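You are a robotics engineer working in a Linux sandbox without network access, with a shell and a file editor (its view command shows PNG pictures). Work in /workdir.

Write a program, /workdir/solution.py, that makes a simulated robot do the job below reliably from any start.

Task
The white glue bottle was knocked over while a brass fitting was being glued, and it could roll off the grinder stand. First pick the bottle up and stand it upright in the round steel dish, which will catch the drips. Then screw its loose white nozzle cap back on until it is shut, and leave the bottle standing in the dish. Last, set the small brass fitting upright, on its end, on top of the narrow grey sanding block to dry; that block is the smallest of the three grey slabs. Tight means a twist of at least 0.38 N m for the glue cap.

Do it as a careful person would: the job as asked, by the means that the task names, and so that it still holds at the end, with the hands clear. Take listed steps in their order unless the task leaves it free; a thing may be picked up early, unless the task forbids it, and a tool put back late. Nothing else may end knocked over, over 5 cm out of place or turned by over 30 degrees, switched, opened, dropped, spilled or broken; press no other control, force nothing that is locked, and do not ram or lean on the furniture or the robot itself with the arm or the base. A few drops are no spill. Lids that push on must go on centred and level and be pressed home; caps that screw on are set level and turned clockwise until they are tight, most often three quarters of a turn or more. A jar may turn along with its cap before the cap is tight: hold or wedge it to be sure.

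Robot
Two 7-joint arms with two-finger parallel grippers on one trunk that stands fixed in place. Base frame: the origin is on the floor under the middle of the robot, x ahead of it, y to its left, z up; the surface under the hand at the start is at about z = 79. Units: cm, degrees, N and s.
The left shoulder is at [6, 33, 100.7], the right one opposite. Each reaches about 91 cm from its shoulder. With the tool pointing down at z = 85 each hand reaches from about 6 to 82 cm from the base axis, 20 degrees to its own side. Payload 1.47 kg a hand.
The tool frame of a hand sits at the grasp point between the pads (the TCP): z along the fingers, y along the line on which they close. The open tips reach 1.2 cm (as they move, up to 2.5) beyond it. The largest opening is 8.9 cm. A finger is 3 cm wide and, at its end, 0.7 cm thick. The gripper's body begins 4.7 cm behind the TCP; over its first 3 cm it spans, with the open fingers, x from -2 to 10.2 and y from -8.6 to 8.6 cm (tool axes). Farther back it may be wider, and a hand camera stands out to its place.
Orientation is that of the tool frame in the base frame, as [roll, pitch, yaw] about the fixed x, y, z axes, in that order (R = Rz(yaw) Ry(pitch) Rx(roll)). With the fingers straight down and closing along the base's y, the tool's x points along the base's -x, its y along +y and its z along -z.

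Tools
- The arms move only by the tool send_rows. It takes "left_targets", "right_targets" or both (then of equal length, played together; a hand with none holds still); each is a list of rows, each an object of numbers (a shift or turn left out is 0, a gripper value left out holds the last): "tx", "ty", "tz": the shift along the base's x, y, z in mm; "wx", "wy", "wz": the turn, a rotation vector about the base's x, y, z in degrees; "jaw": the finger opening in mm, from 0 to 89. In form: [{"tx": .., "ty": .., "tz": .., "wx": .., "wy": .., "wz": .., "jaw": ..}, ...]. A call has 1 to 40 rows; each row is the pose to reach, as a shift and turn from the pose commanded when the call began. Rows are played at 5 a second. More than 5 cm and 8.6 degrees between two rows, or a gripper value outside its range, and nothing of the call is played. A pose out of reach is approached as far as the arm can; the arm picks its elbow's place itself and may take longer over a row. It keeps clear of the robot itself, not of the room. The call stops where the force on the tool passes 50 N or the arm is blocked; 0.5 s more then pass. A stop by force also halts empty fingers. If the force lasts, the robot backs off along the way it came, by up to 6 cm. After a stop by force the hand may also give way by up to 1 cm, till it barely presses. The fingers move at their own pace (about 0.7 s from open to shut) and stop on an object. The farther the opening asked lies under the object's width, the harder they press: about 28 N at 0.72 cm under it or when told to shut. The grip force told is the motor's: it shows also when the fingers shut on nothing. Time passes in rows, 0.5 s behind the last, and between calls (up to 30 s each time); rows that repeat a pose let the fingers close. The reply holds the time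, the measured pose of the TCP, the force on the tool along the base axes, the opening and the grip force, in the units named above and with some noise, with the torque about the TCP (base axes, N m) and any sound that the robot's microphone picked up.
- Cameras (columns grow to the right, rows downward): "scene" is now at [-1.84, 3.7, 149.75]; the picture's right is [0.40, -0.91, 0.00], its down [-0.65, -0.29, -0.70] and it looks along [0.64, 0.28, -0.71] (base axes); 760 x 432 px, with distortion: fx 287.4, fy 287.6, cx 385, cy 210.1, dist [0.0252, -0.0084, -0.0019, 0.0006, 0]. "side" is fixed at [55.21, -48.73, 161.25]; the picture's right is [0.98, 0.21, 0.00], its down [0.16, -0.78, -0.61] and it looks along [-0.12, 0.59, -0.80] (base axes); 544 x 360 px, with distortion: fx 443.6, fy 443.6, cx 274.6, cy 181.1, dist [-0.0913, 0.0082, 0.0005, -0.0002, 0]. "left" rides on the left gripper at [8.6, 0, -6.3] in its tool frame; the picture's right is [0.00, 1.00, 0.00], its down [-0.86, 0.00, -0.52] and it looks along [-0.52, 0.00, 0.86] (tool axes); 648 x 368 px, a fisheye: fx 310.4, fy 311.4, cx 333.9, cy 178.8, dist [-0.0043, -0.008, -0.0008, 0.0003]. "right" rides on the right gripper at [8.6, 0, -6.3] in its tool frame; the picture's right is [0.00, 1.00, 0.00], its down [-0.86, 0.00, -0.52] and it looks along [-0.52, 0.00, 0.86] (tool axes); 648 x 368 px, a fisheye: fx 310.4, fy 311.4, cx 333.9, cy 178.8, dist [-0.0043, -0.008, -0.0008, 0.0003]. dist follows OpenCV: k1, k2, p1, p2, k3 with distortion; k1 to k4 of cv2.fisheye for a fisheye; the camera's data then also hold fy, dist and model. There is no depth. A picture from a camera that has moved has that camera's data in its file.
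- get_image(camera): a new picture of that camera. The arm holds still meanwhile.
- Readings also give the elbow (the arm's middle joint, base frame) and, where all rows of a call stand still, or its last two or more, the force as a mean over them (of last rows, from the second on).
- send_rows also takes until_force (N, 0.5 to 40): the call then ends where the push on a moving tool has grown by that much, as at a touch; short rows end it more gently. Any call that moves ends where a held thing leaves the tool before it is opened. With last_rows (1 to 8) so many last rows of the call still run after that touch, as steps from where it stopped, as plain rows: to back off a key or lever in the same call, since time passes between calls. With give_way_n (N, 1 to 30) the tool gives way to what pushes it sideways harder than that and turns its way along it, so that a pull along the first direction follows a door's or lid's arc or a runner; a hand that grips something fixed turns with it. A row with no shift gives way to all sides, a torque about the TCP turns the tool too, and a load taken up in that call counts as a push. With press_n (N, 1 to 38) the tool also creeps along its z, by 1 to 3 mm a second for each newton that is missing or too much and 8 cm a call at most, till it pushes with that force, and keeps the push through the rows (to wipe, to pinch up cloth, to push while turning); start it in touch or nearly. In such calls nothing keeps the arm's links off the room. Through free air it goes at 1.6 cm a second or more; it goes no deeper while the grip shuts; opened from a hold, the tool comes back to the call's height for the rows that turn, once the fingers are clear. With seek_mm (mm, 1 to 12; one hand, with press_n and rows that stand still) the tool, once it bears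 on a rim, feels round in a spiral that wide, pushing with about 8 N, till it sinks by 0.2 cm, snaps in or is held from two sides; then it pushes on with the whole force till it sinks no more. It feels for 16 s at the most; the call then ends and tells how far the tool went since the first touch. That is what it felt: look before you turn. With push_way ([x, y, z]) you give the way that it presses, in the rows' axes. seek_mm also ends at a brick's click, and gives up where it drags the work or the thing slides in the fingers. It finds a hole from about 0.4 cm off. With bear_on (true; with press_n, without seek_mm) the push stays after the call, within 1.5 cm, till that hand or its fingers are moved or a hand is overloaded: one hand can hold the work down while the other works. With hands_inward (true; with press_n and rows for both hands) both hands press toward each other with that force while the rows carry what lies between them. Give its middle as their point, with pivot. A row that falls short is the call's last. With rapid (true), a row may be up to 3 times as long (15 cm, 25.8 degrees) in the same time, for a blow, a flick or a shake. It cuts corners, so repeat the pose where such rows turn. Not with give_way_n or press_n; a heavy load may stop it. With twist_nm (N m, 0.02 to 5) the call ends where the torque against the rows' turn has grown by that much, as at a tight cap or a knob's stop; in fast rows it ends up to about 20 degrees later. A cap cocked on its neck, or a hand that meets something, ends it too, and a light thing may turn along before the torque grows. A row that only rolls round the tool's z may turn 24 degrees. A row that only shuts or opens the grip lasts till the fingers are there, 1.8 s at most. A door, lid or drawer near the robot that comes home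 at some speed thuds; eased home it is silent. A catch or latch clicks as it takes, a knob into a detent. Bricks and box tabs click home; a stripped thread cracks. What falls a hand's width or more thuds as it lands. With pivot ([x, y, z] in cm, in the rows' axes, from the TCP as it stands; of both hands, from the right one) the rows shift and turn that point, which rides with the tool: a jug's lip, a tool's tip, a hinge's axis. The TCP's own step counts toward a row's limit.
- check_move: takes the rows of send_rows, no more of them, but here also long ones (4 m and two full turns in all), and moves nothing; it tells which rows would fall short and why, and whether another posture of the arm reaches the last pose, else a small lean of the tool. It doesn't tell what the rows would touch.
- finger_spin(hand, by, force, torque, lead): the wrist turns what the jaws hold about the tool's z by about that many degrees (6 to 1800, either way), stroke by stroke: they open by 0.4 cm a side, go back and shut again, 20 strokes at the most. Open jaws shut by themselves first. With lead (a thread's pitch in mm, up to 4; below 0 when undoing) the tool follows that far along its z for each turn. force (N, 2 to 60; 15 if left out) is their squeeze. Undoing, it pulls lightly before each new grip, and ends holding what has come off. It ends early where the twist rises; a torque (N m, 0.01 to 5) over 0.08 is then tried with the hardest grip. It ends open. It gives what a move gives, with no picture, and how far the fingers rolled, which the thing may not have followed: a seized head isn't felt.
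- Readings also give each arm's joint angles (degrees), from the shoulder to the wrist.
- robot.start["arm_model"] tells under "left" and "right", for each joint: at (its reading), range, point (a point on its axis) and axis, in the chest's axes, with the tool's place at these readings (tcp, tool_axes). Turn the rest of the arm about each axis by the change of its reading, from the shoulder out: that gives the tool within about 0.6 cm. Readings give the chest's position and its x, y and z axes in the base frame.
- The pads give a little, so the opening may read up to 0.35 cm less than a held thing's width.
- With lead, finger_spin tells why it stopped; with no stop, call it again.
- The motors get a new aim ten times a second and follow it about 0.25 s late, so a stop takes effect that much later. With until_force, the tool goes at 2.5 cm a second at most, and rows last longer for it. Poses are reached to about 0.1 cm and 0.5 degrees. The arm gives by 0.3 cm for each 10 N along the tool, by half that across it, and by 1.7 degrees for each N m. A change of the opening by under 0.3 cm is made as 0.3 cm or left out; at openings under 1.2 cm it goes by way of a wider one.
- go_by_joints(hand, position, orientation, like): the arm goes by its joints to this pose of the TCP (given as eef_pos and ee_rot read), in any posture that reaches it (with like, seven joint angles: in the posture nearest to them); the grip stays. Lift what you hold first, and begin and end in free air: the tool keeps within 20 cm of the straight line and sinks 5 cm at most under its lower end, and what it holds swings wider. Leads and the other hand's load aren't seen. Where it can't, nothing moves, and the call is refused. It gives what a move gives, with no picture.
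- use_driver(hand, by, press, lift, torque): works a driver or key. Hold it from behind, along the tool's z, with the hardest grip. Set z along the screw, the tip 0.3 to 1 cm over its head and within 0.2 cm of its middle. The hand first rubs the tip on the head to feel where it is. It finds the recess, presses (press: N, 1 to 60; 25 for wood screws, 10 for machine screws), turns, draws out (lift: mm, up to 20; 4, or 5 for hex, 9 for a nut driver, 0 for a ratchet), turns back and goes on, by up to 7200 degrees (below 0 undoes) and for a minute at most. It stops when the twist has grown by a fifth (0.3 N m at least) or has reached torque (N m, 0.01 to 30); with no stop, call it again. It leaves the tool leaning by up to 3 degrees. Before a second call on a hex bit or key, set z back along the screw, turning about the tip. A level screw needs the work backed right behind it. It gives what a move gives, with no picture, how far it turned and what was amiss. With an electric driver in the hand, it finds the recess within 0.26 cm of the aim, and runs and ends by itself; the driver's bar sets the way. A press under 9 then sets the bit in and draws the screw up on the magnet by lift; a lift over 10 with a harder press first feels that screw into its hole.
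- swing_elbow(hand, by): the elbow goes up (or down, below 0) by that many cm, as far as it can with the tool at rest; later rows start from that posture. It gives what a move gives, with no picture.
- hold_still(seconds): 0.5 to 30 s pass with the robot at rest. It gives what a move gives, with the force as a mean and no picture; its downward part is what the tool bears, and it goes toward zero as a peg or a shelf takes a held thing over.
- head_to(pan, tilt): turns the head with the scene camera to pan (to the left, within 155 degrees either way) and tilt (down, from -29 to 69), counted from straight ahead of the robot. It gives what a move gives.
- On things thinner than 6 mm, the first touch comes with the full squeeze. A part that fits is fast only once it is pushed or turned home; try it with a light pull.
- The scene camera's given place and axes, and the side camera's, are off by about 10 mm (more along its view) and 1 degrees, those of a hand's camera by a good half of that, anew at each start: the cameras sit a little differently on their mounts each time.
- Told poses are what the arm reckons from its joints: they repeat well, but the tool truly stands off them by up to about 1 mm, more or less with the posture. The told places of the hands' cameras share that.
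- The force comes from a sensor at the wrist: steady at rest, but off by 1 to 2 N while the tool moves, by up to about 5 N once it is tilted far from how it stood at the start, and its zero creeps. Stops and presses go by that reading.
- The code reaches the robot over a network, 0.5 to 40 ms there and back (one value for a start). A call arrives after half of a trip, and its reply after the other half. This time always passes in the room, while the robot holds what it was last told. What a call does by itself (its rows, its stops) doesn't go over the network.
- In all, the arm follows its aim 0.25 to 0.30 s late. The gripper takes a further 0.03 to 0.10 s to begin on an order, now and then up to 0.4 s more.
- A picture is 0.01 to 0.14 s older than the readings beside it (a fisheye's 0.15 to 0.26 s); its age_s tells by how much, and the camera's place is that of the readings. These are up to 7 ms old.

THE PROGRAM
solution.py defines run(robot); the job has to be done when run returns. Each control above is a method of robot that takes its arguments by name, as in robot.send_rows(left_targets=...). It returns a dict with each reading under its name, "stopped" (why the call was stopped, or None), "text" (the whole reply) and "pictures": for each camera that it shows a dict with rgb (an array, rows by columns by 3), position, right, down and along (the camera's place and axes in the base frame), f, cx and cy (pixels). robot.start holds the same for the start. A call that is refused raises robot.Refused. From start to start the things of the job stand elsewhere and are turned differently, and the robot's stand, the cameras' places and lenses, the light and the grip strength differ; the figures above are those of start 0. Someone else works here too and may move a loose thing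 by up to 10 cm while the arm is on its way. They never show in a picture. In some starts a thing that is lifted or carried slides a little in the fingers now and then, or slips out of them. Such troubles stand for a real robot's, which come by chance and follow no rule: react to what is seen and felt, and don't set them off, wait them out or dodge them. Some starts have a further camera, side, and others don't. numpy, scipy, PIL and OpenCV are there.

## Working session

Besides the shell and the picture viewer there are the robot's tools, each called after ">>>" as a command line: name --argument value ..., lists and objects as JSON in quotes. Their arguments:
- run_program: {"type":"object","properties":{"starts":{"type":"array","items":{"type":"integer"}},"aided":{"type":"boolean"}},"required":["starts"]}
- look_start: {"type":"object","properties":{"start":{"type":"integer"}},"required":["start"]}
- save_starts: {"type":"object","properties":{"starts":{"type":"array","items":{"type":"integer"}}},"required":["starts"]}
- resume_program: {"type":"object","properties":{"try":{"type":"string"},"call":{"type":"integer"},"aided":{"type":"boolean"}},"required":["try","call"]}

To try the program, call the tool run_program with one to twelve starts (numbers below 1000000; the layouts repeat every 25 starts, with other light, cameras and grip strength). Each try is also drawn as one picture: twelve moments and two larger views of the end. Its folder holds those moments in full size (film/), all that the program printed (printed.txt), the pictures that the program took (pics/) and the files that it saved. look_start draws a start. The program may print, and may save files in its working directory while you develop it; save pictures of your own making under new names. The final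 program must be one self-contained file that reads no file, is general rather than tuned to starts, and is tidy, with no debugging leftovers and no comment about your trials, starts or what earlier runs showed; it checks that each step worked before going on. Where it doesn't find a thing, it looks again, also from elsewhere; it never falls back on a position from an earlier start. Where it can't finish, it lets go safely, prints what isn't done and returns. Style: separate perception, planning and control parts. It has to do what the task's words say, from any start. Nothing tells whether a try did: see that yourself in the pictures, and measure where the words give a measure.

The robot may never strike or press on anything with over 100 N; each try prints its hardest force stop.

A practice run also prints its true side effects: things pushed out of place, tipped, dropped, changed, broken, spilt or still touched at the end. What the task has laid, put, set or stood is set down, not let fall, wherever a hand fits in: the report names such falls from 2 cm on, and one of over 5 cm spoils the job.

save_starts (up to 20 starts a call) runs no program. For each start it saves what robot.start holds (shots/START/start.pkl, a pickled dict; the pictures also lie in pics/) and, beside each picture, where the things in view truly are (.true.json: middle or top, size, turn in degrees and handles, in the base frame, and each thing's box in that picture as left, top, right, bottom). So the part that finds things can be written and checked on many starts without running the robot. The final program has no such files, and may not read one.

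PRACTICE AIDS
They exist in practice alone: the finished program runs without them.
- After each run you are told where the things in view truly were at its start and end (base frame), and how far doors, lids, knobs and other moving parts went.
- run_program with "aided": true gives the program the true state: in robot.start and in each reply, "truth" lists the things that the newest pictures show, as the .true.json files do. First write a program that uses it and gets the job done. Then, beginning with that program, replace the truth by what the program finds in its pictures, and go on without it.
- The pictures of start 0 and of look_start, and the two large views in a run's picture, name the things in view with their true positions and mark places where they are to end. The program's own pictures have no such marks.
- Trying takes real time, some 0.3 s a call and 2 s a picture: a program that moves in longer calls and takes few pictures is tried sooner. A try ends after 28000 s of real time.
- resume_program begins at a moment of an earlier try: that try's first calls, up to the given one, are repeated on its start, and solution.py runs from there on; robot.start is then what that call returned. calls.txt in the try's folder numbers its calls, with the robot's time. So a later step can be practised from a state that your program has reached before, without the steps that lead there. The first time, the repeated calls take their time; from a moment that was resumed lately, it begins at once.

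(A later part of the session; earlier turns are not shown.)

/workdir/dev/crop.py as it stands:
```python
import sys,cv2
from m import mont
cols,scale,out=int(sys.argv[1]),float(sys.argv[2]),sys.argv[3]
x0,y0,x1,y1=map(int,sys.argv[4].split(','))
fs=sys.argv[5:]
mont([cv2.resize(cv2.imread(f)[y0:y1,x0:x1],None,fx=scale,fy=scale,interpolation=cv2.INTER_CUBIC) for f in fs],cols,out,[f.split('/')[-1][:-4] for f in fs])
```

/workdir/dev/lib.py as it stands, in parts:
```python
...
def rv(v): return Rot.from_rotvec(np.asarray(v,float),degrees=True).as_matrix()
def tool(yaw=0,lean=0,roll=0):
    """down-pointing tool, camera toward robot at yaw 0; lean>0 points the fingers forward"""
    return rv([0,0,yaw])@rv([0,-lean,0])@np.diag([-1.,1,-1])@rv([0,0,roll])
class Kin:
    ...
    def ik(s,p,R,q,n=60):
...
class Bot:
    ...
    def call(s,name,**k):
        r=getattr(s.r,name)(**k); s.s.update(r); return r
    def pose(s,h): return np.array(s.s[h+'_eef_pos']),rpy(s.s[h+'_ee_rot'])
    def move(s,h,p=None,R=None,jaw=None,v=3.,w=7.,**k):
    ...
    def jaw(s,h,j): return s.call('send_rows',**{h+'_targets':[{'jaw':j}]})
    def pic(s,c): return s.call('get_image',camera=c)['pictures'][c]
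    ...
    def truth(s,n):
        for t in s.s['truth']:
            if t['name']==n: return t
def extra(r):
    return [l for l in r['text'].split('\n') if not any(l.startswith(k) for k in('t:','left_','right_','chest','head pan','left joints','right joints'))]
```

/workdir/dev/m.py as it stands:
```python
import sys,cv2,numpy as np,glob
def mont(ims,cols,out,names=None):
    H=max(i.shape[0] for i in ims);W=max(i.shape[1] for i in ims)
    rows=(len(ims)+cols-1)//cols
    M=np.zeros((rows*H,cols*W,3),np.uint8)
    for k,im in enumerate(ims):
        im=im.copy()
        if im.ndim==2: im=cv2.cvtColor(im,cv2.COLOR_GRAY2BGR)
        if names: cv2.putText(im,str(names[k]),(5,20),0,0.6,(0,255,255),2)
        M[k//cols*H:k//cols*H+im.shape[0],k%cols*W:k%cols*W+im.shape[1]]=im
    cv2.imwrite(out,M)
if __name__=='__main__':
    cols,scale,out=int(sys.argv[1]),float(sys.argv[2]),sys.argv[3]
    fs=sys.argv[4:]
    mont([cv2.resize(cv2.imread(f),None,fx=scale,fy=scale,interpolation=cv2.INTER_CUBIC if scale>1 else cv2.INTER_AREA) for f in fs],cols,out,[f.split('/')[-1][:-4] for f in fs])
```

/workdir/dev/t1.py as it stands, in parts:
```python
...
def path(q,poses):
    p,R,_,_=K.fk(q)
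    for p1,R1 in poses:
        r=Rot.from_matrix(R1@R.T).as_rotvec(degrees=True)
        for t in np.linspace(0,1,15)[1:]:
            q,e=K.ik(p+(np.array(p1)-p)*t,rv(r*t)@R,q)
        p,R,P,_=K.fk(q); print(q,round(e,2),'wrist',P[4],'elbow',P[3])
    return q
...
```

View /tmp/a.png

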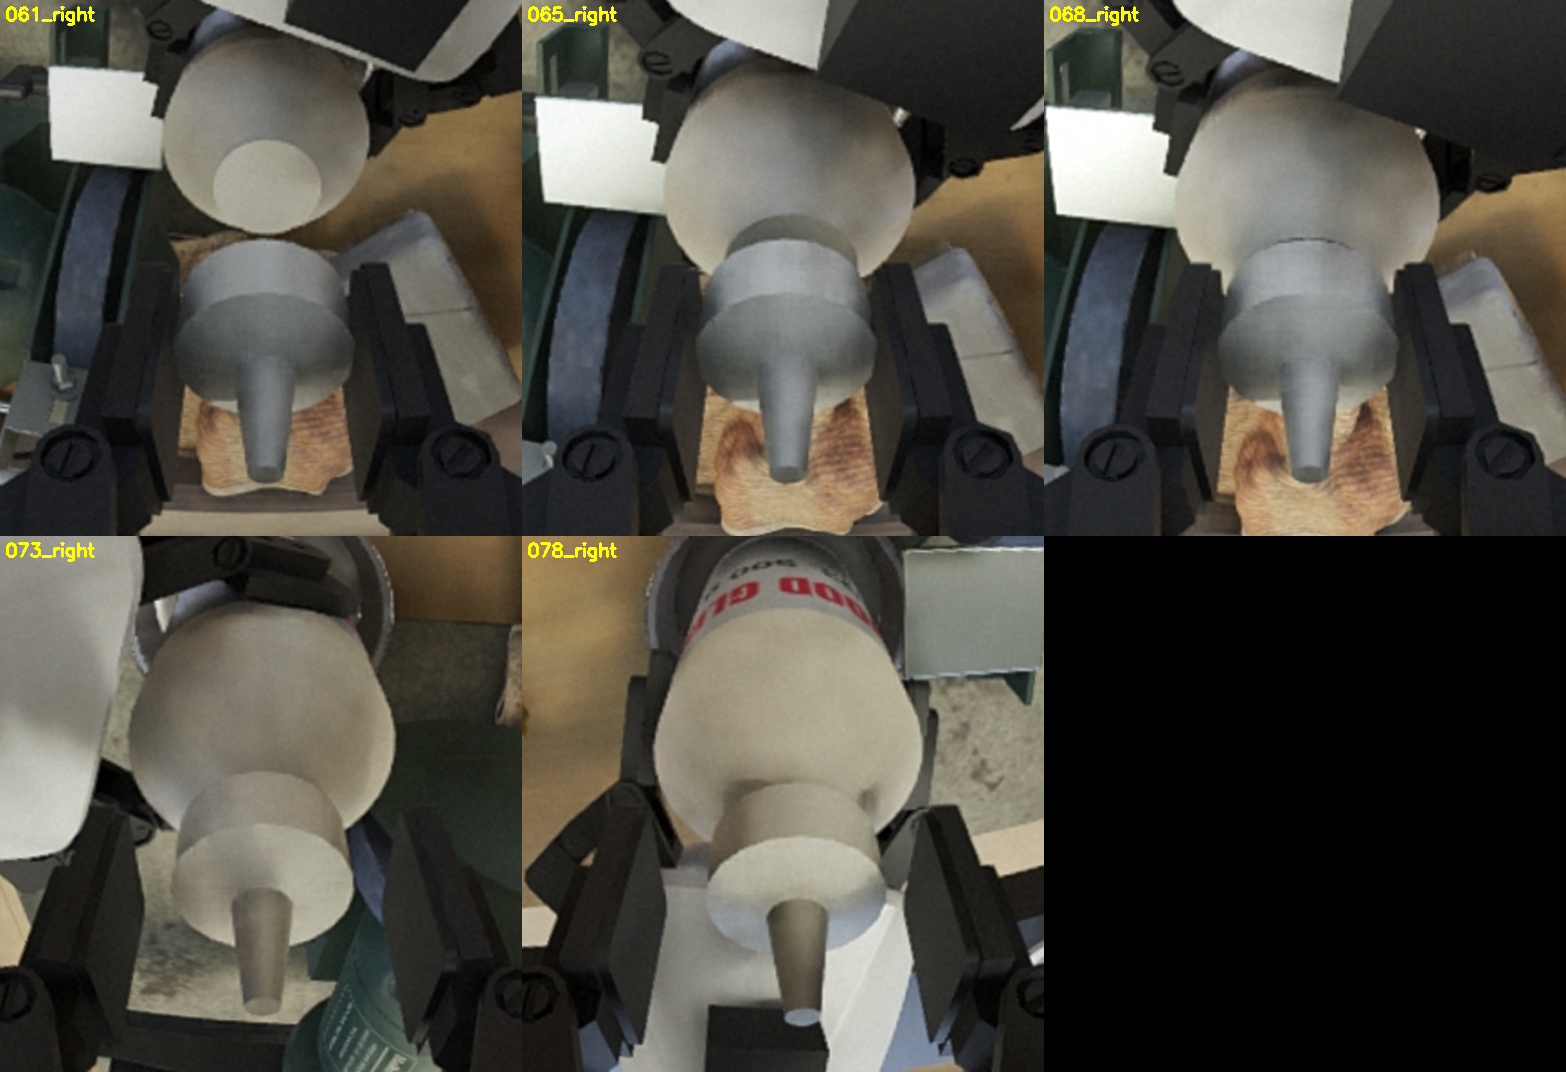

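```bash
cd /workdir; cat runs/006_start0/calls.txt | sed -n '42,70p' | tr '\n' ';'; cat > solution.py <<'E'
import sys; sys.path.insert(0,'/workdir/dev')
from lib import *
def run(robot):
    b=Bot(robot)
    def st(tag):
        r=b.call('hold_still',seconds=0.5)
        print(tag,r['right_eef_pos'],r['right_ee_rot'],r['right_mean force'],r['right_moment'],r['right_width'],r['right_finger_force'],'L',r['left_moment'],r['left_mean force'])
    def tr():
        b.pic('side')
        for n in('wood glue bottle','glue cap'): t=b.truth(n); print('      ',t['centre'],t['yaw'],t['tilt'])
    st('start')
    for i in range(3):
        b.call('send_rows',right_targets=[{'tz':-1}]); st('press')
    tr()
    b.call('send_rows',right_targets=[{'tz':2}]); st('up')
    for k in range(6):
        for j in range(3):
            r=b.call('send_rows',right_targets=[{'wz':-10*(i+1)} for i in range(3)],twist_nm=0.2); st(f'stroke {k} {j}')
            if r['stopped']: print(r['stopped']); break
        tr()
        if r['stopped']: break
        b.jaw('right',46); b.move('right',R=tool(0),w=20); b.jaw('right',25)
    for i in range(6):
        r=b.call('send_rows',right_targets=[{'wz':-2}]); st('more')
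    tr()
E
```

```text
42 49.0 s hold_still;43 50.0 s send_rows;44 51.1 s hold_still;45 51.1 s get_image;46 52.6 s send_rows;47 53.8 s hold_still;48 53.8 s get_image;49 55.6 s send_rows;50 57.0 s send_rows;51 58.1 s hold_still;52 58.2 s get_image;53 59.3 s send_rows;54 60.4 s hold_still;55 60.5 s get_image;56 62.2 s send_rows;57 63.3 s hold_still;58 63.4 s get_image;59 63.4 s get_image;60 70.7 s finger_spin;61 71.8 s hold_still;62 71.8 s get_image;63 71.9 s get_image;64 88.1 s finger_spin;65 89.3 s hold_still;66 89.3 s get_image;67 89.3 s get_image;
```

>>> resume_program --try "006_start0" --call 57 --aided true

```text
start 0: the program ran to its end; ended at 111 s after 50 calls; force stops 0; side effects: glue bottle is still touched; glue bottle/cap is still touched; picture: runs/007_start0/film.png
truly, at the start (base frame, cm): wood glue bottle middle [39.3, 10.1, 82.6], turned -90.0 degrees; steel parts dish middle [52.9, -10.7, 81.1], turned -174.0 degrees; brass fitting middle [50.0, 6.0, 80.6], turned -90.0 degrees; grey sanding block middle [73.2, 1.6, 84.0], turned -145.0 degrees; fittings box middle [60.2, 16.6, 89.0], turned -57.0 degrees; eye shield middle [62.0, -18.4, 106.1], turned to 0.0 degrees (shut 100.0, open 0.0); tool rest middle [53.6, -18.5, 88.0], slid to 0.0 (shut 0.0, open 2.2); clear fittings pack middle [66.1, 16.1, 86.8], turned -57.0 degrees; concrete paver middle [57.4, 33.7, 81.5], turned -57.0 degrees; tool rest clamp knob middle [52.7, -22.1, 87.1], turned to 180.0 degrees (shut 0.0, open 180.0); glue cap middle [40.0, -10.0, 81.1], turned -90.0 degrees; grey lapping stone middle [63.5, 37.7, 85.5], turned -31.0 degrees; grinding wheel middle [64.2, -18.7, 89.7], turned to 0.0 degrees (shut 0.0, open 360.0); belt roller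 middle [37.9, -40.3, 87.9], turned to 0.0 degrees (shut 0.0, open 360.0); grinder switch middle [55.7, -29.5, 82.1], turned to -14.0 degrees (shut -14.0, open 14.0); wide pine packer middle [73.2, 1.8, 80.5], turned -145.0 degrees
truly, at the end (base frame, cm): wood glue bottle middle [53.0, -10.7, 88.7], turned 168.0 degrees; steel parts dish middle [52.9, -10.7, 81.1], turned -174.0 degrees; brass fitting middle [50.0, 6.0, 80.6], turned -90.0 degrees; grey sanding block middle [73.2, 1.6, 84.0], turned -145.0 degrees; glue cap middle [53.0, -10.7, 99.2], turned 13.0 degrees; tool rest middle [53.6, -18.5, 88.0], slid to 0.0 (shut 0.0, open 2.2); tool rest clamp knob middle [52.7, -22.1, 87.1], turned to 180.0 degrees (shut 0.0, open 180.0); eye shield middle [62.0, -18.4, 106.1], turned to 0.0 degrees (shut 100.0, open 0.0); grinding wheel middle [64.2, -18.7, 89.7], turned to 0.0 degrees (shut 0.0, open 360.0); grinder switch middle [55.7, -29.5, 82.1], turned to -14.0 degrees (shut -14.0, open 14.0); orange rag middle [77.4, -10.2, 83.1], its own corners [[68.6, -5.3, 79.5], [67.3, -14.6, 79.2], [88.5, -18.3, 80.3], [87.2, 2.5, 81.0]], 49% lying open; wide pine packer middle [73.2, 1.8, 80.5], turned -145.0 degrees; fittings box middle [60.2, 16.6, 89.0], turned -57.0 degrees; clear fittings pack middle [66.1, 16.1, 86.8], turned -57.0 degrees; belt roller middle [37.9, -40.3, 87.9], turned to 0.0 degrees (shut 0.0, open 360.0); grinder cord middle [73.8, -48.3, 81.2]
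truly, parts that move: eye shield turns from 100 (shut) to 0 (open) degrees: 0 at the start, 0 to 0 on the way, 0 at the end; tool rest slides from 0 (shut) to 22 (open) mm: 0 at the start, 0 to 0 on the way, 0 at the end; tool rest clamp knob turns from 0 (shut) to 180 (open) degrees: 180 at the start, 180 to 180 on the way, 180 at the end; grinding wheel turns from 0 (shut) to 360 (open) degrees: 0 at the start, 0 to 0 on the way, 0 at the end; belt roller turns from 0 (shut) to 360 (open) degrees: 0 at the start, 0 to 0 on the way, 0 at the end; grinder switch turns from -14 (shut) to 14 (open) degrees: -14 at the start, -14 to -14 on the way, -14 at the end
8, -0.1, 149.8] [-0.34, 3.15, 2.22] [0.04, 0.02, 0.03] 3.59 27.0 L [0.12, 0.02, 0.04] [0.65, -2.53, 0.06]
stroke 0 1 [53.0, -10.71, 100.04] [179.8, -0.2, 120.1] [0.28, 2.5, 0.46] [0.05, 0.01, 0.02] 3.59 26.4 L [0.13, -0.03, 0.09] [0.26, -2.68, -0.11]
stroke 0 2 [53.0, -10.68, 100.01] [179.9, -0.2, 90.1] [-0.15, 1.61, -0.01] [-0.04, 0.0, -0.01] 3.59 26.7 L [0.04, -0.04, 0.08] [0.1, -2.41, -0.11]
       [53.0, -10.7, 88.7] 169.0 0
       [53.0, -10.7, 99.3] -180.0 0
stroke 1 0 [53.0, -10.69, 99.99] [179.9, 0.0, 149.7] [0.2, 3.01, -0.01] [0.02, 0.02, 0.02] 3.59 27.5 L [0.14, -0.03, 0.11] [-0.07, -3.18, -0.03]
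stroke 1 1 [52.97, -10.67, 99.93] [179.9, -0.1, 120.0] [-0.13, 1.57, 0.03] [-0.03, 0.03, 0.01] 3.59 28.4 L [0.08, 0.01, 0.1] [0.14, -2.55, -0.21]
stroke 1 2 [53.0, -10.71, 99.9] [-179.9, -0.2, 90.2] [-0.41, 2.03, -2.74] [0.03, 0.0, 0.0] 3.59 27.5 L [0.17, -0.04, 0.12] [0.44, -2.73, 0.12]
       [53.0, -10.7, 88.7] 169.0 0
       [53.0, -10.8, 99.3] 91.0 0
stroke 2 0 [53.04, -10.7, 99.94] [179.9, 0.1, 150.2] [-0.12, 1.33, -0.28] [-0.05, 0.03, 0.0] 3.59 28.1 L [0.06, -0.04, 0.11] [0.13, -2.18, -0.4]
stroke 2 1 [53.02, -10.7, 99.89] [-180.0, 0.1, 119.9] [0.01, 0.35, 0.05] [-0.03, -0.03, 0.01] 3.59 27.6 L [0.04, 0.0, 0.06] [0.09, -1.57, -0.32]
stroke 2 2 [53.03, -10.69, 99.88] [179.9, 0.1, 107.8] [0.15, 0.6, 0.02] [-0.04, -0.01, -0.33] 3.59 28.1 L [0.08, -0.01, 0.44] [0.32, -2.11, 0.31]
stopped in row 3 (right hand): the torque grew by the amount asked; the commanded pose is now the measured one
       [53.0, -10.7, 88.7] 169.0 0
       [53.0, -10.7, 99.2] 19.0 0
more [53.01, -10.68, 99.88] [179.9, 0.0, 106.5] [-0.07, -0.19, -0.12] [-0.04, 0.03, 0.19] 3.59 28.1 L [0.05, -0.02, -0.1] [0.74, 0.18, -0.35]
more [53.01, -10.69, 99.87] [179.8, 0.1, 105.1] [-0.07, -0.31, 0.03] [-0.08, 0.0, 0.34] 3.59 27.5 L [0.05, -0.02, -0.22] [0.99, 1.06, -0.3]
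more [53.01, -10.7, 99.87] [179.7, 0.1, 103.1] [-0.53, -0.91, 0.14] [-0.01, -0.13, 0.4] 3.59 27.5 L [0.05, -0.07, -0.25] [1.11, 1.18, -0.31]
more [53.02, -10.69, 99.88] [179.6, 0.2, 100.9] [-0.78, -0.5, 0.06] [-0.02, -0.24, 0.31] 3.59 28.2 L [0.03, 0.13, -0.27] [1.49, 0.61, -0.3]
more [53.02, -10.68, 99.89] [179.9, 0.1, 99.0] [-0.72, -0.12, 0.0] [0.02, -0.15, 0.3] 3.55 27.8 L [0.09, 0.07, -0.19] [1.44, -0.15, -0.31]
more [52.99, -10.7, 99.88] [179.7, 0.1, 97.0] [-0.61, -0.23, -0.16] [-0.03, -0.07, 0.35] 3.55 27.6 L [0.04, -0.03, -0.22] [0.83, 0.1, -0.24]
       [53.0, -10.7, 88.7] 168.0 0
       [53.0, -10.7, 99.2] 13.0 0
```

```bash
cd /workdir; cat runs/007_start0/printed.txt | cut -c1-200
```

```text
start [53.0, -10.65, 100.11] [179.9, 0.1, 180.0] [0.2, 2.29, 0.15] [0.06, -0.01, 0.01] 3.59 26.3 L [0.15, 0.0, 0.1] [-0.23, -1.77, 0.18]
press [53.0, -10.66, 100.11] [179.8, 0.1, 180.0] [-0.12, 2.87, 1.67] [0.05, 0.01, 0.0] 3.59 27.2 L [0.15, 0.05, 0.08] [-0.09, -2.41, 0.35]
press [53.01, -10.64, 100.11] [179.8, 0.1, 180.0] [-0.91, 2.37, 3.37] [0.04, 0.03, 0.0] 3.59 27.0 L [0.1, 0.03, 0.07] [0.14, -2.27, 0.05]
press [53.02, -10.64, 100.11] [179.8, 0.2, 180.0] [-1.36, 2.5, 4.82] [0.04, 0.03, 0.0] 3.59 27.8 L [0.09, 0.01, 0.08] [0.38, -2.29, 0.03]
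       [53.0, -10.7, 88.7] 169.0 0
       [53.0, -10.8, 99.4] -90.0 0
up [53.01, -10.66, 100.11] [179.8, 0.1, 180.0] [-0.45, 2.85, 1.85] [0.04, -0.01, 0.0] 3.59 27.2 L [0.12, 0.04, 0.06] [0.21, -2.64, 0.23]
stroke 0 0 [53.01, -10.68, 100.08] [179.8, -0.1, 149.8] [-0.34, 3.15, 2.22] [0.04, 0.02, 0.03] 3.59 27.0 L [0.12, 0.02, 0.04] [0.65, -2.53, 0.06]
stroke 0 1 [53.0, -10.71, 100.04] [179.8, -0.2, 120.1] [0.28, 2.5, 0.46] [0.05, 0.01, 0.02] 3.59 26.4 L [0.13, -0.03, 0.09] [0.26, -2.68, -0.11]
stroke 0 2 [53.0, -10.68, 100.01] [179.9, -0.2, 90.1] [-0.15, 1.61, -0.01] [-0.04, 0.0, -0.01] 3.59 26.7 L [0.04, -0.04, 0.08] [0.1, -2.41, -0.11]
       [53.0, -10.7, 88.7] 169.0 0
       [53.0, -10.7, 99.3] -180.0 0
stroke 1 0 [53.0, -10.69, 99.99] [179.9, 0.0, 149.7] [0.2, 3.01, -0.01] [0.02, 0.02, 0.02] 3.59 27.5 L [0.14, -0.03, 0.11] [-0.07, -3.18, -0.03]
stroke 1 1 [52.97, -10.67, 99.93] [179.9, -0.1, 120.0] [-0.13, 1.57, 0.03] [-0.03, 0.03, 0.01] 3.59 28.4 L [0.08, 0.01, 0.1] [0.14, -2.55, -0.21]
stroke 1 2 [53.0, -10.71, 99.9] [-179.9, -0.2, 90.2] [-0.41, 2.03, -2.74] [0.03, 0.0, 0.0] 3.59 27.5 L [0.17, -0.04, 0.12] [0.44, -2.73, 0.12]
       [53.0, -10.7, 88.7] 169.0 0
       [53.0, -10.8, 99.3] 91.0 0
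stroke 2 0 [53.04, -10.7, 99.94] [179.9, 0.1, 150.2] [-0.12, 1.33, -0.28] [-0.05, 0.03, 0.0] 3.59 28.1 L [0.06, -0.04, 0.11] [0.13, -2.18, -0.4]
stroke 2 1 [53.02, -10.7, 99.89] [-180.0, 0.1, 119.9] [0.01, 0.35, 0.05] [-0.03, -0.03, 0.01] 3.59 27.6 L [0.04, 0.0, 0.06] [0.09, -1.57, -0.32]
stroke 2 2 [53.03, -10.69, 99.88] [179.9, 0.1, 107.8] [0.15, 0.6, 0.02] [-0.04, -0.01, -0.33] 3.59 28.1 L [0.08, -0.01, 0.44] [0.32, -2.11, 0.31]
stopped in row 3 (right hand): the torque grew by the amount asked; the commanded pose is now the measured one
       [53.0, -10.7, 88.7] 169.0 0
       [53.0, -10.7, 99.2] 19.0 0
more [53.01, -10.68, 99.88] [179.9, 0.0, 106.5] [-0.07, -0.19, -0.12] [-0.04, 0.03, 0.19] 3.59 28.1 L [0.05, -0.02, -0.1] [0.74, 0.18, -0.35]
more [53.01, -10.69, 99.87] [179.8, 0.1, 105.1] [-0.07, -0.31, 0.03] [-0.08, 0.0, 0.34] 3.59 27.5 L [0.05, -0.02, -0.22] [0.99, 1.06, -0.3]
more [53.01, -10.7, 99.87] [179.7, 0.1, 103.1] [-0.53, -0.91, 0.14] [-0.01, -0.13, 0.4] 3.59 27.5 L [0.05, -0.07, -0.25] [1.11, 1.18, -0.31]
more [53.02, -10.69, 99.88] [179.6, 0.2, 100.9] [-0.78, -0.5, 0.06] [-0.02, -0.24, 0.31] 3.59 28.2 L [0.03, 0.13, -0.27] [1.49, 0.61, -0.3]
more [53.02, -10.68, 99.89] [179.9, 0.1, 99.0] [-0.72, -0.12, 0.0] [0.02, -0.15, 0.3] 3.55 27.8 L [0.09, 0.07, -0.19] [1.44, -0.15, -0.31]
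more [52.99, -10.7, 99.88] [179.7, 0.1, 97.0] [-0.61, -0.23, -0.16] [-0.03, -0.07, 0.35] 3.55 27.6 L [0.04, -0.03, -0.22] [0.83, 0.1, -0.24]
       [53.0, -10.7, 88.7] 168.0 0
       [53.0, -10.7, 99.2] 13.0 0
```

```bash
cd /workdir; tail -3 runs/007_start0/calls.txt; cat > solution.py <<'E'
import sys; sys.path.insert(0,'/workdir/dev')
from lib import *
def run(robot):
    b=Bot(robot)
    def st(tag):
        r=b.call('hold_still',seconds=0.5)
        print(tag,r['right_eef_pos'],r['right_ee_rot'],r['right_moment'],r['right_width'],r['right_finger_force'],'L',r['left_moment'][2],end=' ')
    def tr():
        b.pic('side')
        print([b.truth(n)['yaw'] for n in('wood glue bottle','glue cap')])
    st('start'); tr()
    b.jaw('right',46); st('open'); tr(); b.move('right',R=tool(0),w=20); b.jaw('right',0); st('shut'); tr()
    for i in range(14):
        r=b.call('send_rows',right_targets=[{'wz':-2},{'wz':-4}]); print(r['right_moment'][2],end=' '); st('more'); tr()
    b.jaw('right',46); b.move('right',R=tool(0),w=20);
    r=b.call('finger_spin',hand='right',by=40,force=60,torque=0.6,lead=3); print(extra(r)); st('spin'); tr()
E
```

```text
105 109.6 s send_rows
106 110.6 s hold_still
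107 110.7 s get_image
```

>>> resume_program --try "007_start0" --call 107 --aided true

```text
start 0: the program ran to its end; ended at 165 s after 56 calls; force stops 0; side effects: glue bottle is still touched; picture: runs/008_start0/film.png
truly, at the start (base frame, cm): wood glue bottle middle [39.3, 10.1, 82.6], turned -90.0 degrees; steel parts dish middle [52.9, -10.7, 81.1], turned -174.0 degrees; brass fitting middle [50.0, 6.0, 80.6], turned -90.0 degrees; grey sanding block middle [73.2, 1.6, 84.0], turned -145.0 degrees; fittings box middle [60.2, 16.6, 89.0], turned -57.0 degrees; eye shield middle [62.0, -18.4, 106.1], turned to 0.0 degrees (shut 100.0, open 0.0); tool rest middle [53.6, -18.5, 88.0], slid to 0.0 (shut 0.0, open 2.2); clear fittings pack middle [66.1, 16.1, 86.8], turned -57.0 degrees; concrete paver middle [57.4, 33.7, 81.5], turned -57.0 degrees; tool rest clamp knob middle [52.7, -22.1, 87.1], turned to 180.0 degrees (shut 0.0, open 180.0); glue cap middle [40.0, -10.0, 81.1], turned -90.0 degrees; grey lapping stone middle [63.5, 37.7, 85.5], turned -31.0 degrees; grinding wheel middle [64.2, -18.7, 89.7], turned to 0.0 degrees (shut 0.0, open 360.0); belt roller middle [37.9, -40.3, 87.9], turned to 0.0 degrees (shut 0.0, open 360.0); grinder switch middle [55.7, -29.5, 82.1], turned to -14.0 degrees (shut -14.0, open 14.0); wide pine packer middle [73.2, 1.8, 80.5], turned -145.0 degrees
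truly, at the end (base frame, cm): wood glue bottle middle [53.0, -10.7, 88.7], turned 169.0 degrees; steel parts dish middle [52.9, -10.7, 81.1], turned -174.0 degrees; brass fitting middle [50.0, 6.0, 80.6], turned -90.0 degrees; grey sanding block middle [73.2, 1.6, 84.0], turned -145.0 degrees; glue cap middle [53.0, -10.7, 99.2], turned 6.0 degrees; tool rest middle [53.6, -18.5, 88.0], slid to 0.0 (shut 0.0, open 2.2); tool rest clamp knob middle [52.7, -22.1, 87.1], turned to 180.0 degrees (shut 0.0, open 180.0); eye shield middle [62.0, -18.4, 106.1], turned to 0.0 degrees (shut 100.0, open 0.0); grinding wheel middle [64.2, -18.7, 89.7], turned to 0.0 degrees (shut 0.0, open 360.0); grinder switch middle [55.7, -29.5, 82.1], turned to -14.0 degrees (shut -14.0, open 14.0); orange rag middle [77.4, -10.2, 83.1], its own corners [[68.6, -5.3, 79.5], [67.3, -14.6, 79.2], [88.5, -18.3, 80.3], [87.2, 2.5, 81.0]], 49% lying open; wide pine packer middle [73.2, 1.8, 80.5], turned -145.0 degrees; fittings box middle [60.2, 16.6, 89.0], turned -57.0 degrees; clear fittings pack middle [66.1, 16.1, 86.8], turned -57.0 degrees; belt roller middle [37.9, -40.3, 87.9], turned to 0.0 degrees (shut 0.0, open 360.0); grinder cord middle [73.8, -48.3, 81.2]
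truly, parts that move: eye shield turns from 100 (shut) to 0 (open) degrees: 0 at the start, 0 to 0 on the way, 0 at the end; tool rest slides from 0 (shut) to 22 (open) mm: 0 at the start, 0 to 0 on the way, 0 at the end; tool rest clamp knob turns from 0 (shut) to 180 (open) degrees: 180 at the start, 180 to 180 on the way, 180 at the end; grinding wheel turns from 0 (shut) to 360 (open) degrees: 0 at the start, 0 to 0 on the way, 0 at the end; belt roller turns from 0 (shut) to 360 (open) degrees: 0 at the start, 0 to 0 on the way, 0 at the end; grinder switch turns from -14 (shut) to 14 (open) degrees: -14 at the start, -14 to -14 on the way, -14 at the end
start [53.03, -10.71, 99.88] [179.7, 0.1, 97.0] [-0.05, -0.09, 0.31] 3.55 27.9 L -0.22 [168.0, 14.0]
open [53.03, -10.71, 99.88] [-179.8, 0.1, 96.5] [-0.01, -0.03, 0.01] 4.56 0.0 L 0.07 [169.0, 14.0]
shut [53.05, -10.66, 99.87] [179.8, 0.0, -180.0] [-0.01, 0.0, 0.0] 3.59 27.6 L 0.08 [169.0, 14.0]
0.46 more [53.03, -10.74, 99.87] [179.5, 0.0, 176.7] [0.15, -0.02, 0.42] 3.59 28.0 L -0.35 [168.0, 11.0]
0.53 more [53.02, -10.74, 99.89] [179.5, 0.0, 172.9] [0.1, -0.07, 0.47] 3.59 27.8 L -0.38 [168.0, 10.0]
0.44 more [52.98, -10.72, 99.9] [179.9, 0.0, 168.6] [-0.08, 0.06, 0.37] 3.59 27.6 L -0.33 [168.0, 10.0]
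0.43 more [53.03, -10.72, 99.9] [179.9, -0.1, 164.6] [-0.13, -0.01, 0.37] 3.55 27.4 L -0.33 [168.0, 10.0]
0.54 more [52.99, -10.74, 99.91] [-179.9, -0.2, 160.8] [-0.07, 0.02, 0.48] 3.55 27.2 L -0.39 [168.0, 9.0]
0.57 more [53.02, -10.73, 99.9] [-179.9, -0.1, 157.0] [-0.12, 0.17, 0.46] 3.55 27.1 L -0.45 [168.0, 8.0]
0.52 more [53.02, -10.71, 99.91] [179.9, -0.1, 152.9] [-0.03, 0.0, 0.49] 3.59 28.8 L -0.39 [168.0, 7.0]
0.44 more [53.01, -10.73, 99.9] [179.7, -0.2, 148.5] [0.12, -0.03, 0.41] 3.59 27.8 L -0.32 [168.0, 8.0]
0.43 more [53.02, -10.71, 99.9] [179.7, -0.2, 144.5] [-0.04, 0.04, 0.38] 3.55 28.0 L -0.3 [168.0, 8.0]
0.52 more [53.01, -10.75, 99.91] [179.7, -0.2, 140.7] [-0.01, 0.04, 0.5] 3.55 27.6 L -0.37 [168.0, 7.0]
0.64 more [53.0, -10.71, 99.9] [179.9, -0.2, 136.8] [-0.07, 0.06, 0.61] 3.55 27.5 L -0.45 [168.0, 6.0]
0.52 more [53.01, -10.7, 99.9] [179.6, -0.3, 132.6] [0.07, -0.1, 0.45] 3.59 27.8 L -0.38 [168.0, 6.0]
0.45 more [53.0, -10.73, 99.89] [179.8, 0.0, 128.6] [-0.07, 0.03, 0.41] 3.59 27.9 L -0.3 [168.0, 6.0]
0.42 more [53.01, -10.7, 99.89] [179.8, -0.1, 124.4] [0.09, -0.02, 0.4] 3.55 27.3 L -0.32 [168.0, 6.0]
['fingers rolled: 17.0', 'strokes: 2', 'stopped: the twist at the wrist rose to the torque asked for']
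spin [52.98, -10.66, 99.98] [180.0, 0.2, 154.0] [0.0, -0.05, 0.01] 5.34 0.2 L 0.06 [169.0, 6.0]
```

```bash
cd /workdir
cat > dev/vis.py <<'E'
import numpy as np, cv2, json, glob
from scipy.optimize import least_squares
def load(f):
    d=json.load(open(f[:-4]+'.json')); d['rgb']=cv2.imread(f)[...,::-1].copy(); return d
class View:
    def __init__(s,d):
        s.rgb=d['rgb']; s.p0=np.array(d['position'],float)
        R=np.array([d['right'],d['down'],d['along']],float).T; u,_,vt=np.linalg.svd(R); s.R0=u@vt
        s.f=np.array([d['f'],d['fy']]); s.c=np.array([d['cx'],d['cy']]); s.k=np.array(d['dist'])
        s.mount(np.zeros(6))
    def mount(s,m):
        s.R=s.R0@cv2.Rodrigues(np.radians(m[:3]))[0]; s.p=s.p0+s.R0@m[3:]
    def project(s,P):
        Q=(P-s.p)@s.R; r=np.hypot(Q[...,0],Q[...,1])+1e-9; t=np.arctan2(r,Q[...,2]); t2=t*t; k=s.k
        g=t*(1+t2*(k[0]+t2*(k[1]+t2*(k[2]+t2*k[3]))))/r
        return Q[...,:2]*g[...,None]*s.f+s.c
    def local(s,uv):
        m=(uv-s.c)/s.f; d=np.hypot(m[...,0],m[...,1])+1e-9; t=d.copy(); k=s.k
        for _ in range(8):
            t2=t*t; t=d/(1+t2*(k[0]+t2*(k[1]+t2*(k[2]+t2*k[3]))))
        return np.concatenate([m*(np.sin(t)/d)[...,None],np.cos(t)[...,None]],-1)
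    def rays(s,uv): return s.local(uv)@s.R.T
E
cat > dev/t2.py <<'E'
import sys,time; sys.path.insert(0,'dev')
from vis import *
np.set_printoptions(precision=3,suppress=True,linewidth=200)
fs=sorted(glob.glob('runs/004_start0/pics/*right.png'))
V=[View(load(f)) for f in fs]
sift=cv2.SIFT_create(contrastThreshold=0.015)
F=[]
for v in V:
    g=cv2.cvtColor(v.rgb,cv2.COLOR_RGB2GRAY)
    mask=(cv2.erode(cv2.blur(v.rgb.max(2),(5,5)),np.ones((9,9)))>12).astype(np.uint8); mask[225:,90:240]=0; mask[225:,435:580]=0
    kp,de=sift.detectAndCompute(g,mask); uv=np.array([k.pt for k in kp])-0.25
    F.append((v.local(uv),de))
print([len(f[0]) for f in F])
def pairs(ids):
    M=[]
    for i in ids:
        for j in ids:
            if j<=i or np.linalg.norm(V[i].p0-V[j].p0)<3: continue
            m=cv2.BFMatcher().knnMatch(F[i][1],F[j][1],2)
            m=np.array([(a.queryIdx,a.trainIdx) for a,b in m if a.distance<0.7*b.distance])
            if len(m)>8: M.append((i,j,F[i][0][m[:,0]],F[j][0][m[:,1]]))
    return M
def res(x,M):
    for v in V: v.mount(x)
    out=[]
    for i,j,a,b in M:
        a=a@V[i].R.T;b=b@V[j].R.T;t=V[j].p-V[i].p
        na=np.cross(t,a);nb=np.cross(t,b)
        out.append(310*np.sum(na*b,1)/np.sqrt((na**2).sum(1)+(nb**2).sum(1)))
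    return np.concatenate(out)
for ids in (range(len(V)),[1,2,3,5,8,9,10],[0,1,4,6,8,10,13],[1,3,5,8,9]):
    M=pairs(ids); x=np.zeros(6); t=time.time()
    for sc in (3,1,0.4):
        r=least_squares(res,x,args=(M,),loss='cauchy',f_scale=sc); x=r.x
    e=res(x,M); print(x,len(e),np.median(np.abs(e)),np.median(np.abs(res(np.zeros(6),M))),np.sqrt(np.diag(np.linalg.inv(r.jac.T@r.jac)))*0.4,time.time()-t)
E
python3 dev/t2.py
```

```text
[1717, 1744, 1556, 1489, 1369, 1613, 1557, 1651, 1416, 1665, 1198, 1452, 854, 862]
[ 0.29   0.074 -0.141  0.001  0.329  0.108] 8105 0.24200173436584027 0.389570514942801 [0.013 0.011 0.007 0.008 0.013 0.016] 0.678490161895752
[ 0.252  0.118 -0.133 -0.044  0.268  0.155] 2851 0.21973110024377296 0.35204685320165624 [0.035 0.022 0.011 0.015 0.024 0.027] 0.2973620891571045
[ 0.364  0.077 -0.116 -0.     0.396  0.153] 1830 0.2228632623974086 0.3811012744057447 [0.041 0.037 0.019 0.026 0.031 0.034] 0.20890498161315918
[ 0.522  0.062 -0.15   0.033  0.562 -0.02 ] 1149 0.18071581737663991 0.40594408779335966 [0.017 0.031 0.018 0.023 0.025 0.04 ] 0.15998601913452148
```

```bash
cd /workdir; cat > solution.py <<'E'
import sys; sys.path.insert(0,'/workdir/dev')
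from lib import *
np.set_printoptions(precision=0,suppress=True,linewidth=200)
VIEWS=[(35,-24,112,-20,-5),(36,-15,112,-10,-5),(37,-6,112,0,-5),(45,-3,111,0,18),(45,-11,112,-5,18),(43,-20,113,-12,18),(40,-10,110,-80,-5),(40,-6,110,-170,-30)]
def run(robot):
    b=Bot(robot); K={h:Kin(robot.start,h) for h in('left','right')}
    sg={'right':1,'left':-1}
    def park(h):
        s=sg[h]; p=np.array([22,-38*s,112.]); R=tool(-60*s,0)
        q,e=K[h].ik(p,R,[0,-35,0,130,0,65,-130] if h=='right' else [20,-35,0,130,0,65,-130],200)
        t=b.s['t']
        b.call('go_by_joints',hand=h,position=p.tolist(),orientation=Rot.from_matrix(R).as_euler('xyz',degrees=True).tolist(),like=q.tolist())
        if 0: print('park',q,e,b.s[h+'_joint angles'],b.s['t']-t)
    for h in('left','right'):
        p,R=b.pose(h); b.move(h,[min(p[0],33),p[1],max(p[2],108)],v=4); park(h)
    out=[]
    for h in('right','left'):
        s=sg[h]
        for x,y,z,yaw,lean in VIEWS:
            q=np.array(b.s[h+'_joint angles']); p,R=b.pose(h); p1=np.array([x,y*s+(0 if s>0 else 4),z]); R1=tool(yaw*s,lean)
            r=Rot.from_matrix(R1@R.T).as_rotvec(degrees=True)
            for t in np.linspace(0,1,10)[1:]: q,e=K[h].ik(p+(p1-p)*t,rv(r*t)@R,q)
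            b.move(h,p1,R1,v=4,w=8); b.call('hold_still',seconds=0.5)
            if 0: print(h,q,np.array(b.s[h+'_joint angles'])-q,round(e,2))
            out.append((h,b.pic(h),b.s.get('truth'),b.pose(h)))
        park(h)
    pickle.dump(out,open('survey.pkl','wb'))
E
sed -i 's/if 0: print/print/' solution.py
```

```text
(no output)
```

>>> run_program --starts '[9]' --aided true

```text
start 9: the program ran to its end; ended at 59 s after 54 calls; force stops 0; side effects: none; picture: runs/009_start9/film.png
truly, at the start (base frame, cm): wood glue bottle middle [34.3, 15.1, 82.6], turned -90.0 degrees; steel parts dish middle [46.4, -4.3, 81.1], turned 87.0 degrees; brass fitting middle [45.0, 11.0, 80.6], turned -90.0 degrees; grey sanding block middle [68.1, 6.7, 84.0], turned -145.0 degrees; eye shield middle [57.0, -13.4, 106.1], turned to 0.0 degrees (shut 100.0, open 0.0); grinding wheel middle [59.2, -13.7, 89.7], turned to 0.0 degrees (shut 0.0, open 360.0); tool rest middle [48.6, -13.5, 88.0], slid to 0.0 (shut 0.0, open 2.2); tool rest clamp knob middle [47.7, -17.1, 87.1], turned to 180.0 degrees (shut 0.0, open 180.0); fittings box middle [55.2, 21.6, 89.0], turned -57.0 degrees; concrete paver middle [52.4, 38.7, 81.5], turned -57.0 degrees; grinder switch middle [50.7, -24.5, 82.1], turned to -14.0 degrees (shut -14.0, open 14.0); grey lapping stone middle [58.5, 42.7, 85.5], turned -31.0 degrees; clear fittings pack middle [61.1, 21.1, 86.8], turned -57.0 degrees; orange rag middle [72.4, -5.2, 83.1], its own corners [[63.6, -0.3, 79.5], [62.3, -9.6, 79.2], [83.5, -13.3, 80.3], [82.2, 7.6, 81.0]], 49% lying open; glue cap middle [35.0, -5.0, 81.1], turned -90.0 degrees; wide pine packer middle [68.2, 6.8, 80.5], turned -145.0 degrees
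truly, at the end (base frame, cm): wood glue bottle middle [34.3, 15.1, 82.6], turned -90.0 degrees; steel parts dish middle [46.4, -4.3, 81.1], turned 87.0 degrees; brass fitting middle [45.0, 11.0, 80.6], turned -90.0 degrees; grey sanding block middle [68.1, 6.7, 84.0], turned -145.0 degrees; belt roller middle [32.9, -35.3, 87.9], turned to 0.0 degrees (shut 0.0, open 360.0); quench pot middle [37.0, -55.0, 83.5], turned -90.0 degrees; tool rest clamp knob middle [47.7, -17.1, 87.1], turned to 180.0 degrees (shut 0.0, open 180.0); concrete paver middle [52.4, 38.7, 81.5], turned -57.0 degrees; eye shield middle [57.0, -13.4, 106.1], turned to 0.0 degrees (shut 100.0, open 0.0); tool rest middle [48.6, -13.5, 88.0], slid to 0.0 (shut 0.0, open 2.2); grinder switch middle [50.7, -24.5, 82.1], turned to -14.0 degrees (shut -14.0, open 14.0); fittings box middle [55.2, 21.6, 89.0], turned -57.0 degrees; rusty steel wedge middle [46.5, 69.0, 90.7], turned -12.0 degrees
truly, parts that move: eye shield turns from 100 (shut) to 0 (open) degrees: 0 at the start, 0 to 0 on the way, 0 at the end; grinding wheel turns from 0 (shut) to 360 (open) degrees: 0 at the start, 0 to 0 on the way, 0 at the end; tool rest slides from 0 (shut) to 22 (open) mm: 0 at the start, 0 to 0 on the way, 0 at the end; tool rest clamp knob turns from 0 (shut) to 180 (open) degrees: 180 at the start, 180 to 180 on the way, 180 at the end; grinder switch turns from -14 (shut) to 14 (open) degrees: -14 at the start, -14 to -14 on the way, -14 at the end; belt roller turns from 0 (shut) to 360 (open) degrees: 0 at the start, 0 to 0 on the way, 0 at the end
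park [   6.  -60.   -9.  133.   -8.  106. -121.] 0.0018862410405515971 [5.1, -59.6, -8.9, 133.4, -7.9, 105.7, -121.4] 1.5000000000000002
park [  -6.  -58.   -5.  134.   -4.  105. -129.] 0.0001660907183834517 [-4.6, -58.4, -5.3, 133.4, -4.6, 105.0, -128.6] 1.5
right [  12.  -29.    2.  118.    4.   95. -146.] [ 0. -0. -0.  0.  0. -0.  0.] 0.0
right [  17.  -21.    9.  111.    6.   93. -144.] [ 1.  0. -0. -0. -0.  0.  0.] 0.02
right [  22.   -9.   15.  101.    5.   92. -143.] [ 0.  0. -0.  0. -0. -0.  0.] 0.02
right [  23.   -9.   18.  107.  -10.   68. -136.] [ 0.  0. -0. -0.  0.  0. -0.] 0.0
right [  20.  -18.   12.  114.   -8.   69. -141.] [ 0.  0. -0.  0. -0. -0. -0.] 0.01
right [  17.  -28.    6.  122.   -8.   72. -144.] [-1.  0.  1. -0.  1. -0. -0.] 0.02
right [  8. -16.  20. 111.  10.  83. -74.] [ 1.  0. -1. -0. -0.  0.  0.] 0.0
right [ -8. -40.  41. 131.  18.  53.  15.] [-1. -1.  1.  0.  1.  0. -0.] 0.0
park [  -6.  -58.   -5.  134.   -4.  105. -129.] 0.0001660907183834517 [-4.4, -58.5, -5.5, 133.5, -4.5, 104.9, -128.5] 3.5
left [  24.  -31.  -11.  119.   -3.   96. -146.] [ 1. -0. -1.  0. -0. -0.  0.] 0.0
left [  30.  -24.   -6.  114.    1.   94. -145.] [ 0.  0. -0. -0. -0.  0.  0.] 0.02
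left [  36.  -13.   -1.  105.    3.   92. -145.] [-0. -0. -0.  0. -0. -0. -0.] 0.02
left [  35.  -13.    3.  112.  -11.   67. -139.] [-0.  0.  0. -0.  0.  0. -0.] 0.0
left [  32.  -21.   -1.  118.  -12.   69. -142.] [-0. -0.  0.  0. -0. -0.  0.] 0.01
left [  27.  -31.   -6.  124.  -14.   73. -144.] [ 0.  0. -0. -0.  0.  0. -0.] 0.01
left [ 20. -18.   5. 114.   6.  83. -76.] [ 0. -0. -0.  0. -0. -0.  0.] 0.0
left [  1. -40.  30. 136.  12.  52.  15.] [-2. -1.  1.  0.  1.  0. -1.] 0.0
park [   6.  -60.   -9.  133.   -8.  106. -121.] 0.0018862410405515971 [5.3, -59.6, -9.0, 133.3, -8.0, 105.8, -121.6] 3.4000000000000057
```

```bash
cd /workdir
cat > dev/t3.py <<'E'
import sys,time,pickle; sys.path.insert(0,'dev')
from vis import *
np.set_printoptions(precision=3,suppress=True,linewidth=200)
S=pickle.load(open(sys.argv[1]+'/survey.pkl','rb'))
V=[View(s[1]) for s in S]; cam=[int(s[0]=='left') for s in S]
sift=cv2.SIFT_create(contrastThreshold=0.015)
F=[]
for v in V:
    g=cv2.cvtColor(v.rgb,cv2.COLOR_RGB2GRAY)
    mask=(cv2.erode(cv2.blur(v.rgb.max(2),(5,5)),np.ones((9,9)))>12).astype(np.uint8); mask[225:,90:240]=0; mask[225:,435:580]=0
    kp,de=sift.detectAndCompute(g,mask); uv=np.array([k.pt for k in kp])-0.25
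    F.append((v.local(uv),de))
def pairs(ids):
    M=[]
    for i in ids:
        for j in ids:
            if j<=i or np.linalg.norm(V[i].p0-V[j].p0)<3: continue
            m=cv2.BFMatcher().knnMatch(F[i][1],F[j][1],2)
            m=np.array([(a.queryIdx,a.trainIdx) for a,b in m if a.distance<0.7*b.distance])
            if len(m)>8: M.append((i,j,F[i][0][m[:,0]],F[j][0][m[:,1]]))
    return M
def res(x,M,wz=0):
    for v,c in zip(V,cam): v.mount(x[6*c:6*c+6])
    out=[];Z=[]
    for i,j,a,b in M:
        a=a@V[i].R.T;b=b@V[j].R.T;t=V[j].p-V[i].p
        na=np.cross(t,a);nb=np.cross(t,b); n=np.cross(a,b)
        out.append(310*np.sum(na*b,1)/np.sqrt((na**2).sum(1)+(nb**2).sum(1)))
        d=np.sum(nb*n,1)/np.sum(n*n,1); Z.append(V[i].p[2]+d*a[:,2]-79)
    if wz is None: return np.concatenate(Z)
    return np.concatenate(out+[x/0.6*0.4]+([wz*np.concatenate(Z)] if wz else []))
t=time.time();M=pairs(range(16));print(time.time()-t)
for name,MM,wz in(('all',M,0),('all+z',M,2),('own',[m for m in M if cam[m[0]]==cam[m[1]]],0),('own+z',[m for m in M if cam[m[0]]==cam[m[1]]],2)):
    x=np.zeros(12); t=time.time()
    for sc,w in ((3,0),(1,0),(0.4,wz)):
        r=least_squares(res,x,args=(MM,w),loss='cauchy',f_scale=sc); x=r.x
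    e=res(x,MM); z=res(x,MM,None); print(name,x,len(e),np.median(np.abs(e)),np.median(z[abs(z)<0.6]),np.mean(abs(z)<0.6),time.time()-t)
    if name=='all+z': pickle.dump(x,open(sys.argv[1]+'/mount.pkl','wb'))
E
python3 dev/t3.py runs/009_start9;  python3 dev/m.py 4 0.7 /tmp/a.png $(ls runs/009_start9/pics/*.png | grep -v 000_)
```

```text
3.287492275238037
all [-0.237 -0.189 -0.345  0.342 -0.102 -0.31   0.076  0.055  0.46   0.183 -0.008 -0.867] 9331 0.2948723965051509 0.18962977202858156 0.190900311192188 2.9193599224090576
all+z [-0.297 -0.254 -0.356  0.387 -0.18  -0.252  0.013  0.03   0.452  0.203 -0.12  -0.744] 9331 0.3255321067940505 0.04145358278209699 0.19808992381156776 3.0379722118377686
own [-0.223 -0.135 -0.311  0.302 -0.108 -0.307  0.119  0.06   0.47   0.169 -0.056 -0.85 ] 6134 0.2432104202326308 0.00160273423534818 0.17592290101274094 1.6224727630615234
own+z [-0.22  -0.173 -0.297  0.329 -0.124 -0.281  0.129  0.067  0.451  0.164 -0.057 -0.827] 6134 0.24674987316198158 -0.02951193959680154 0.17788304475661548 1.9570748805999756
```

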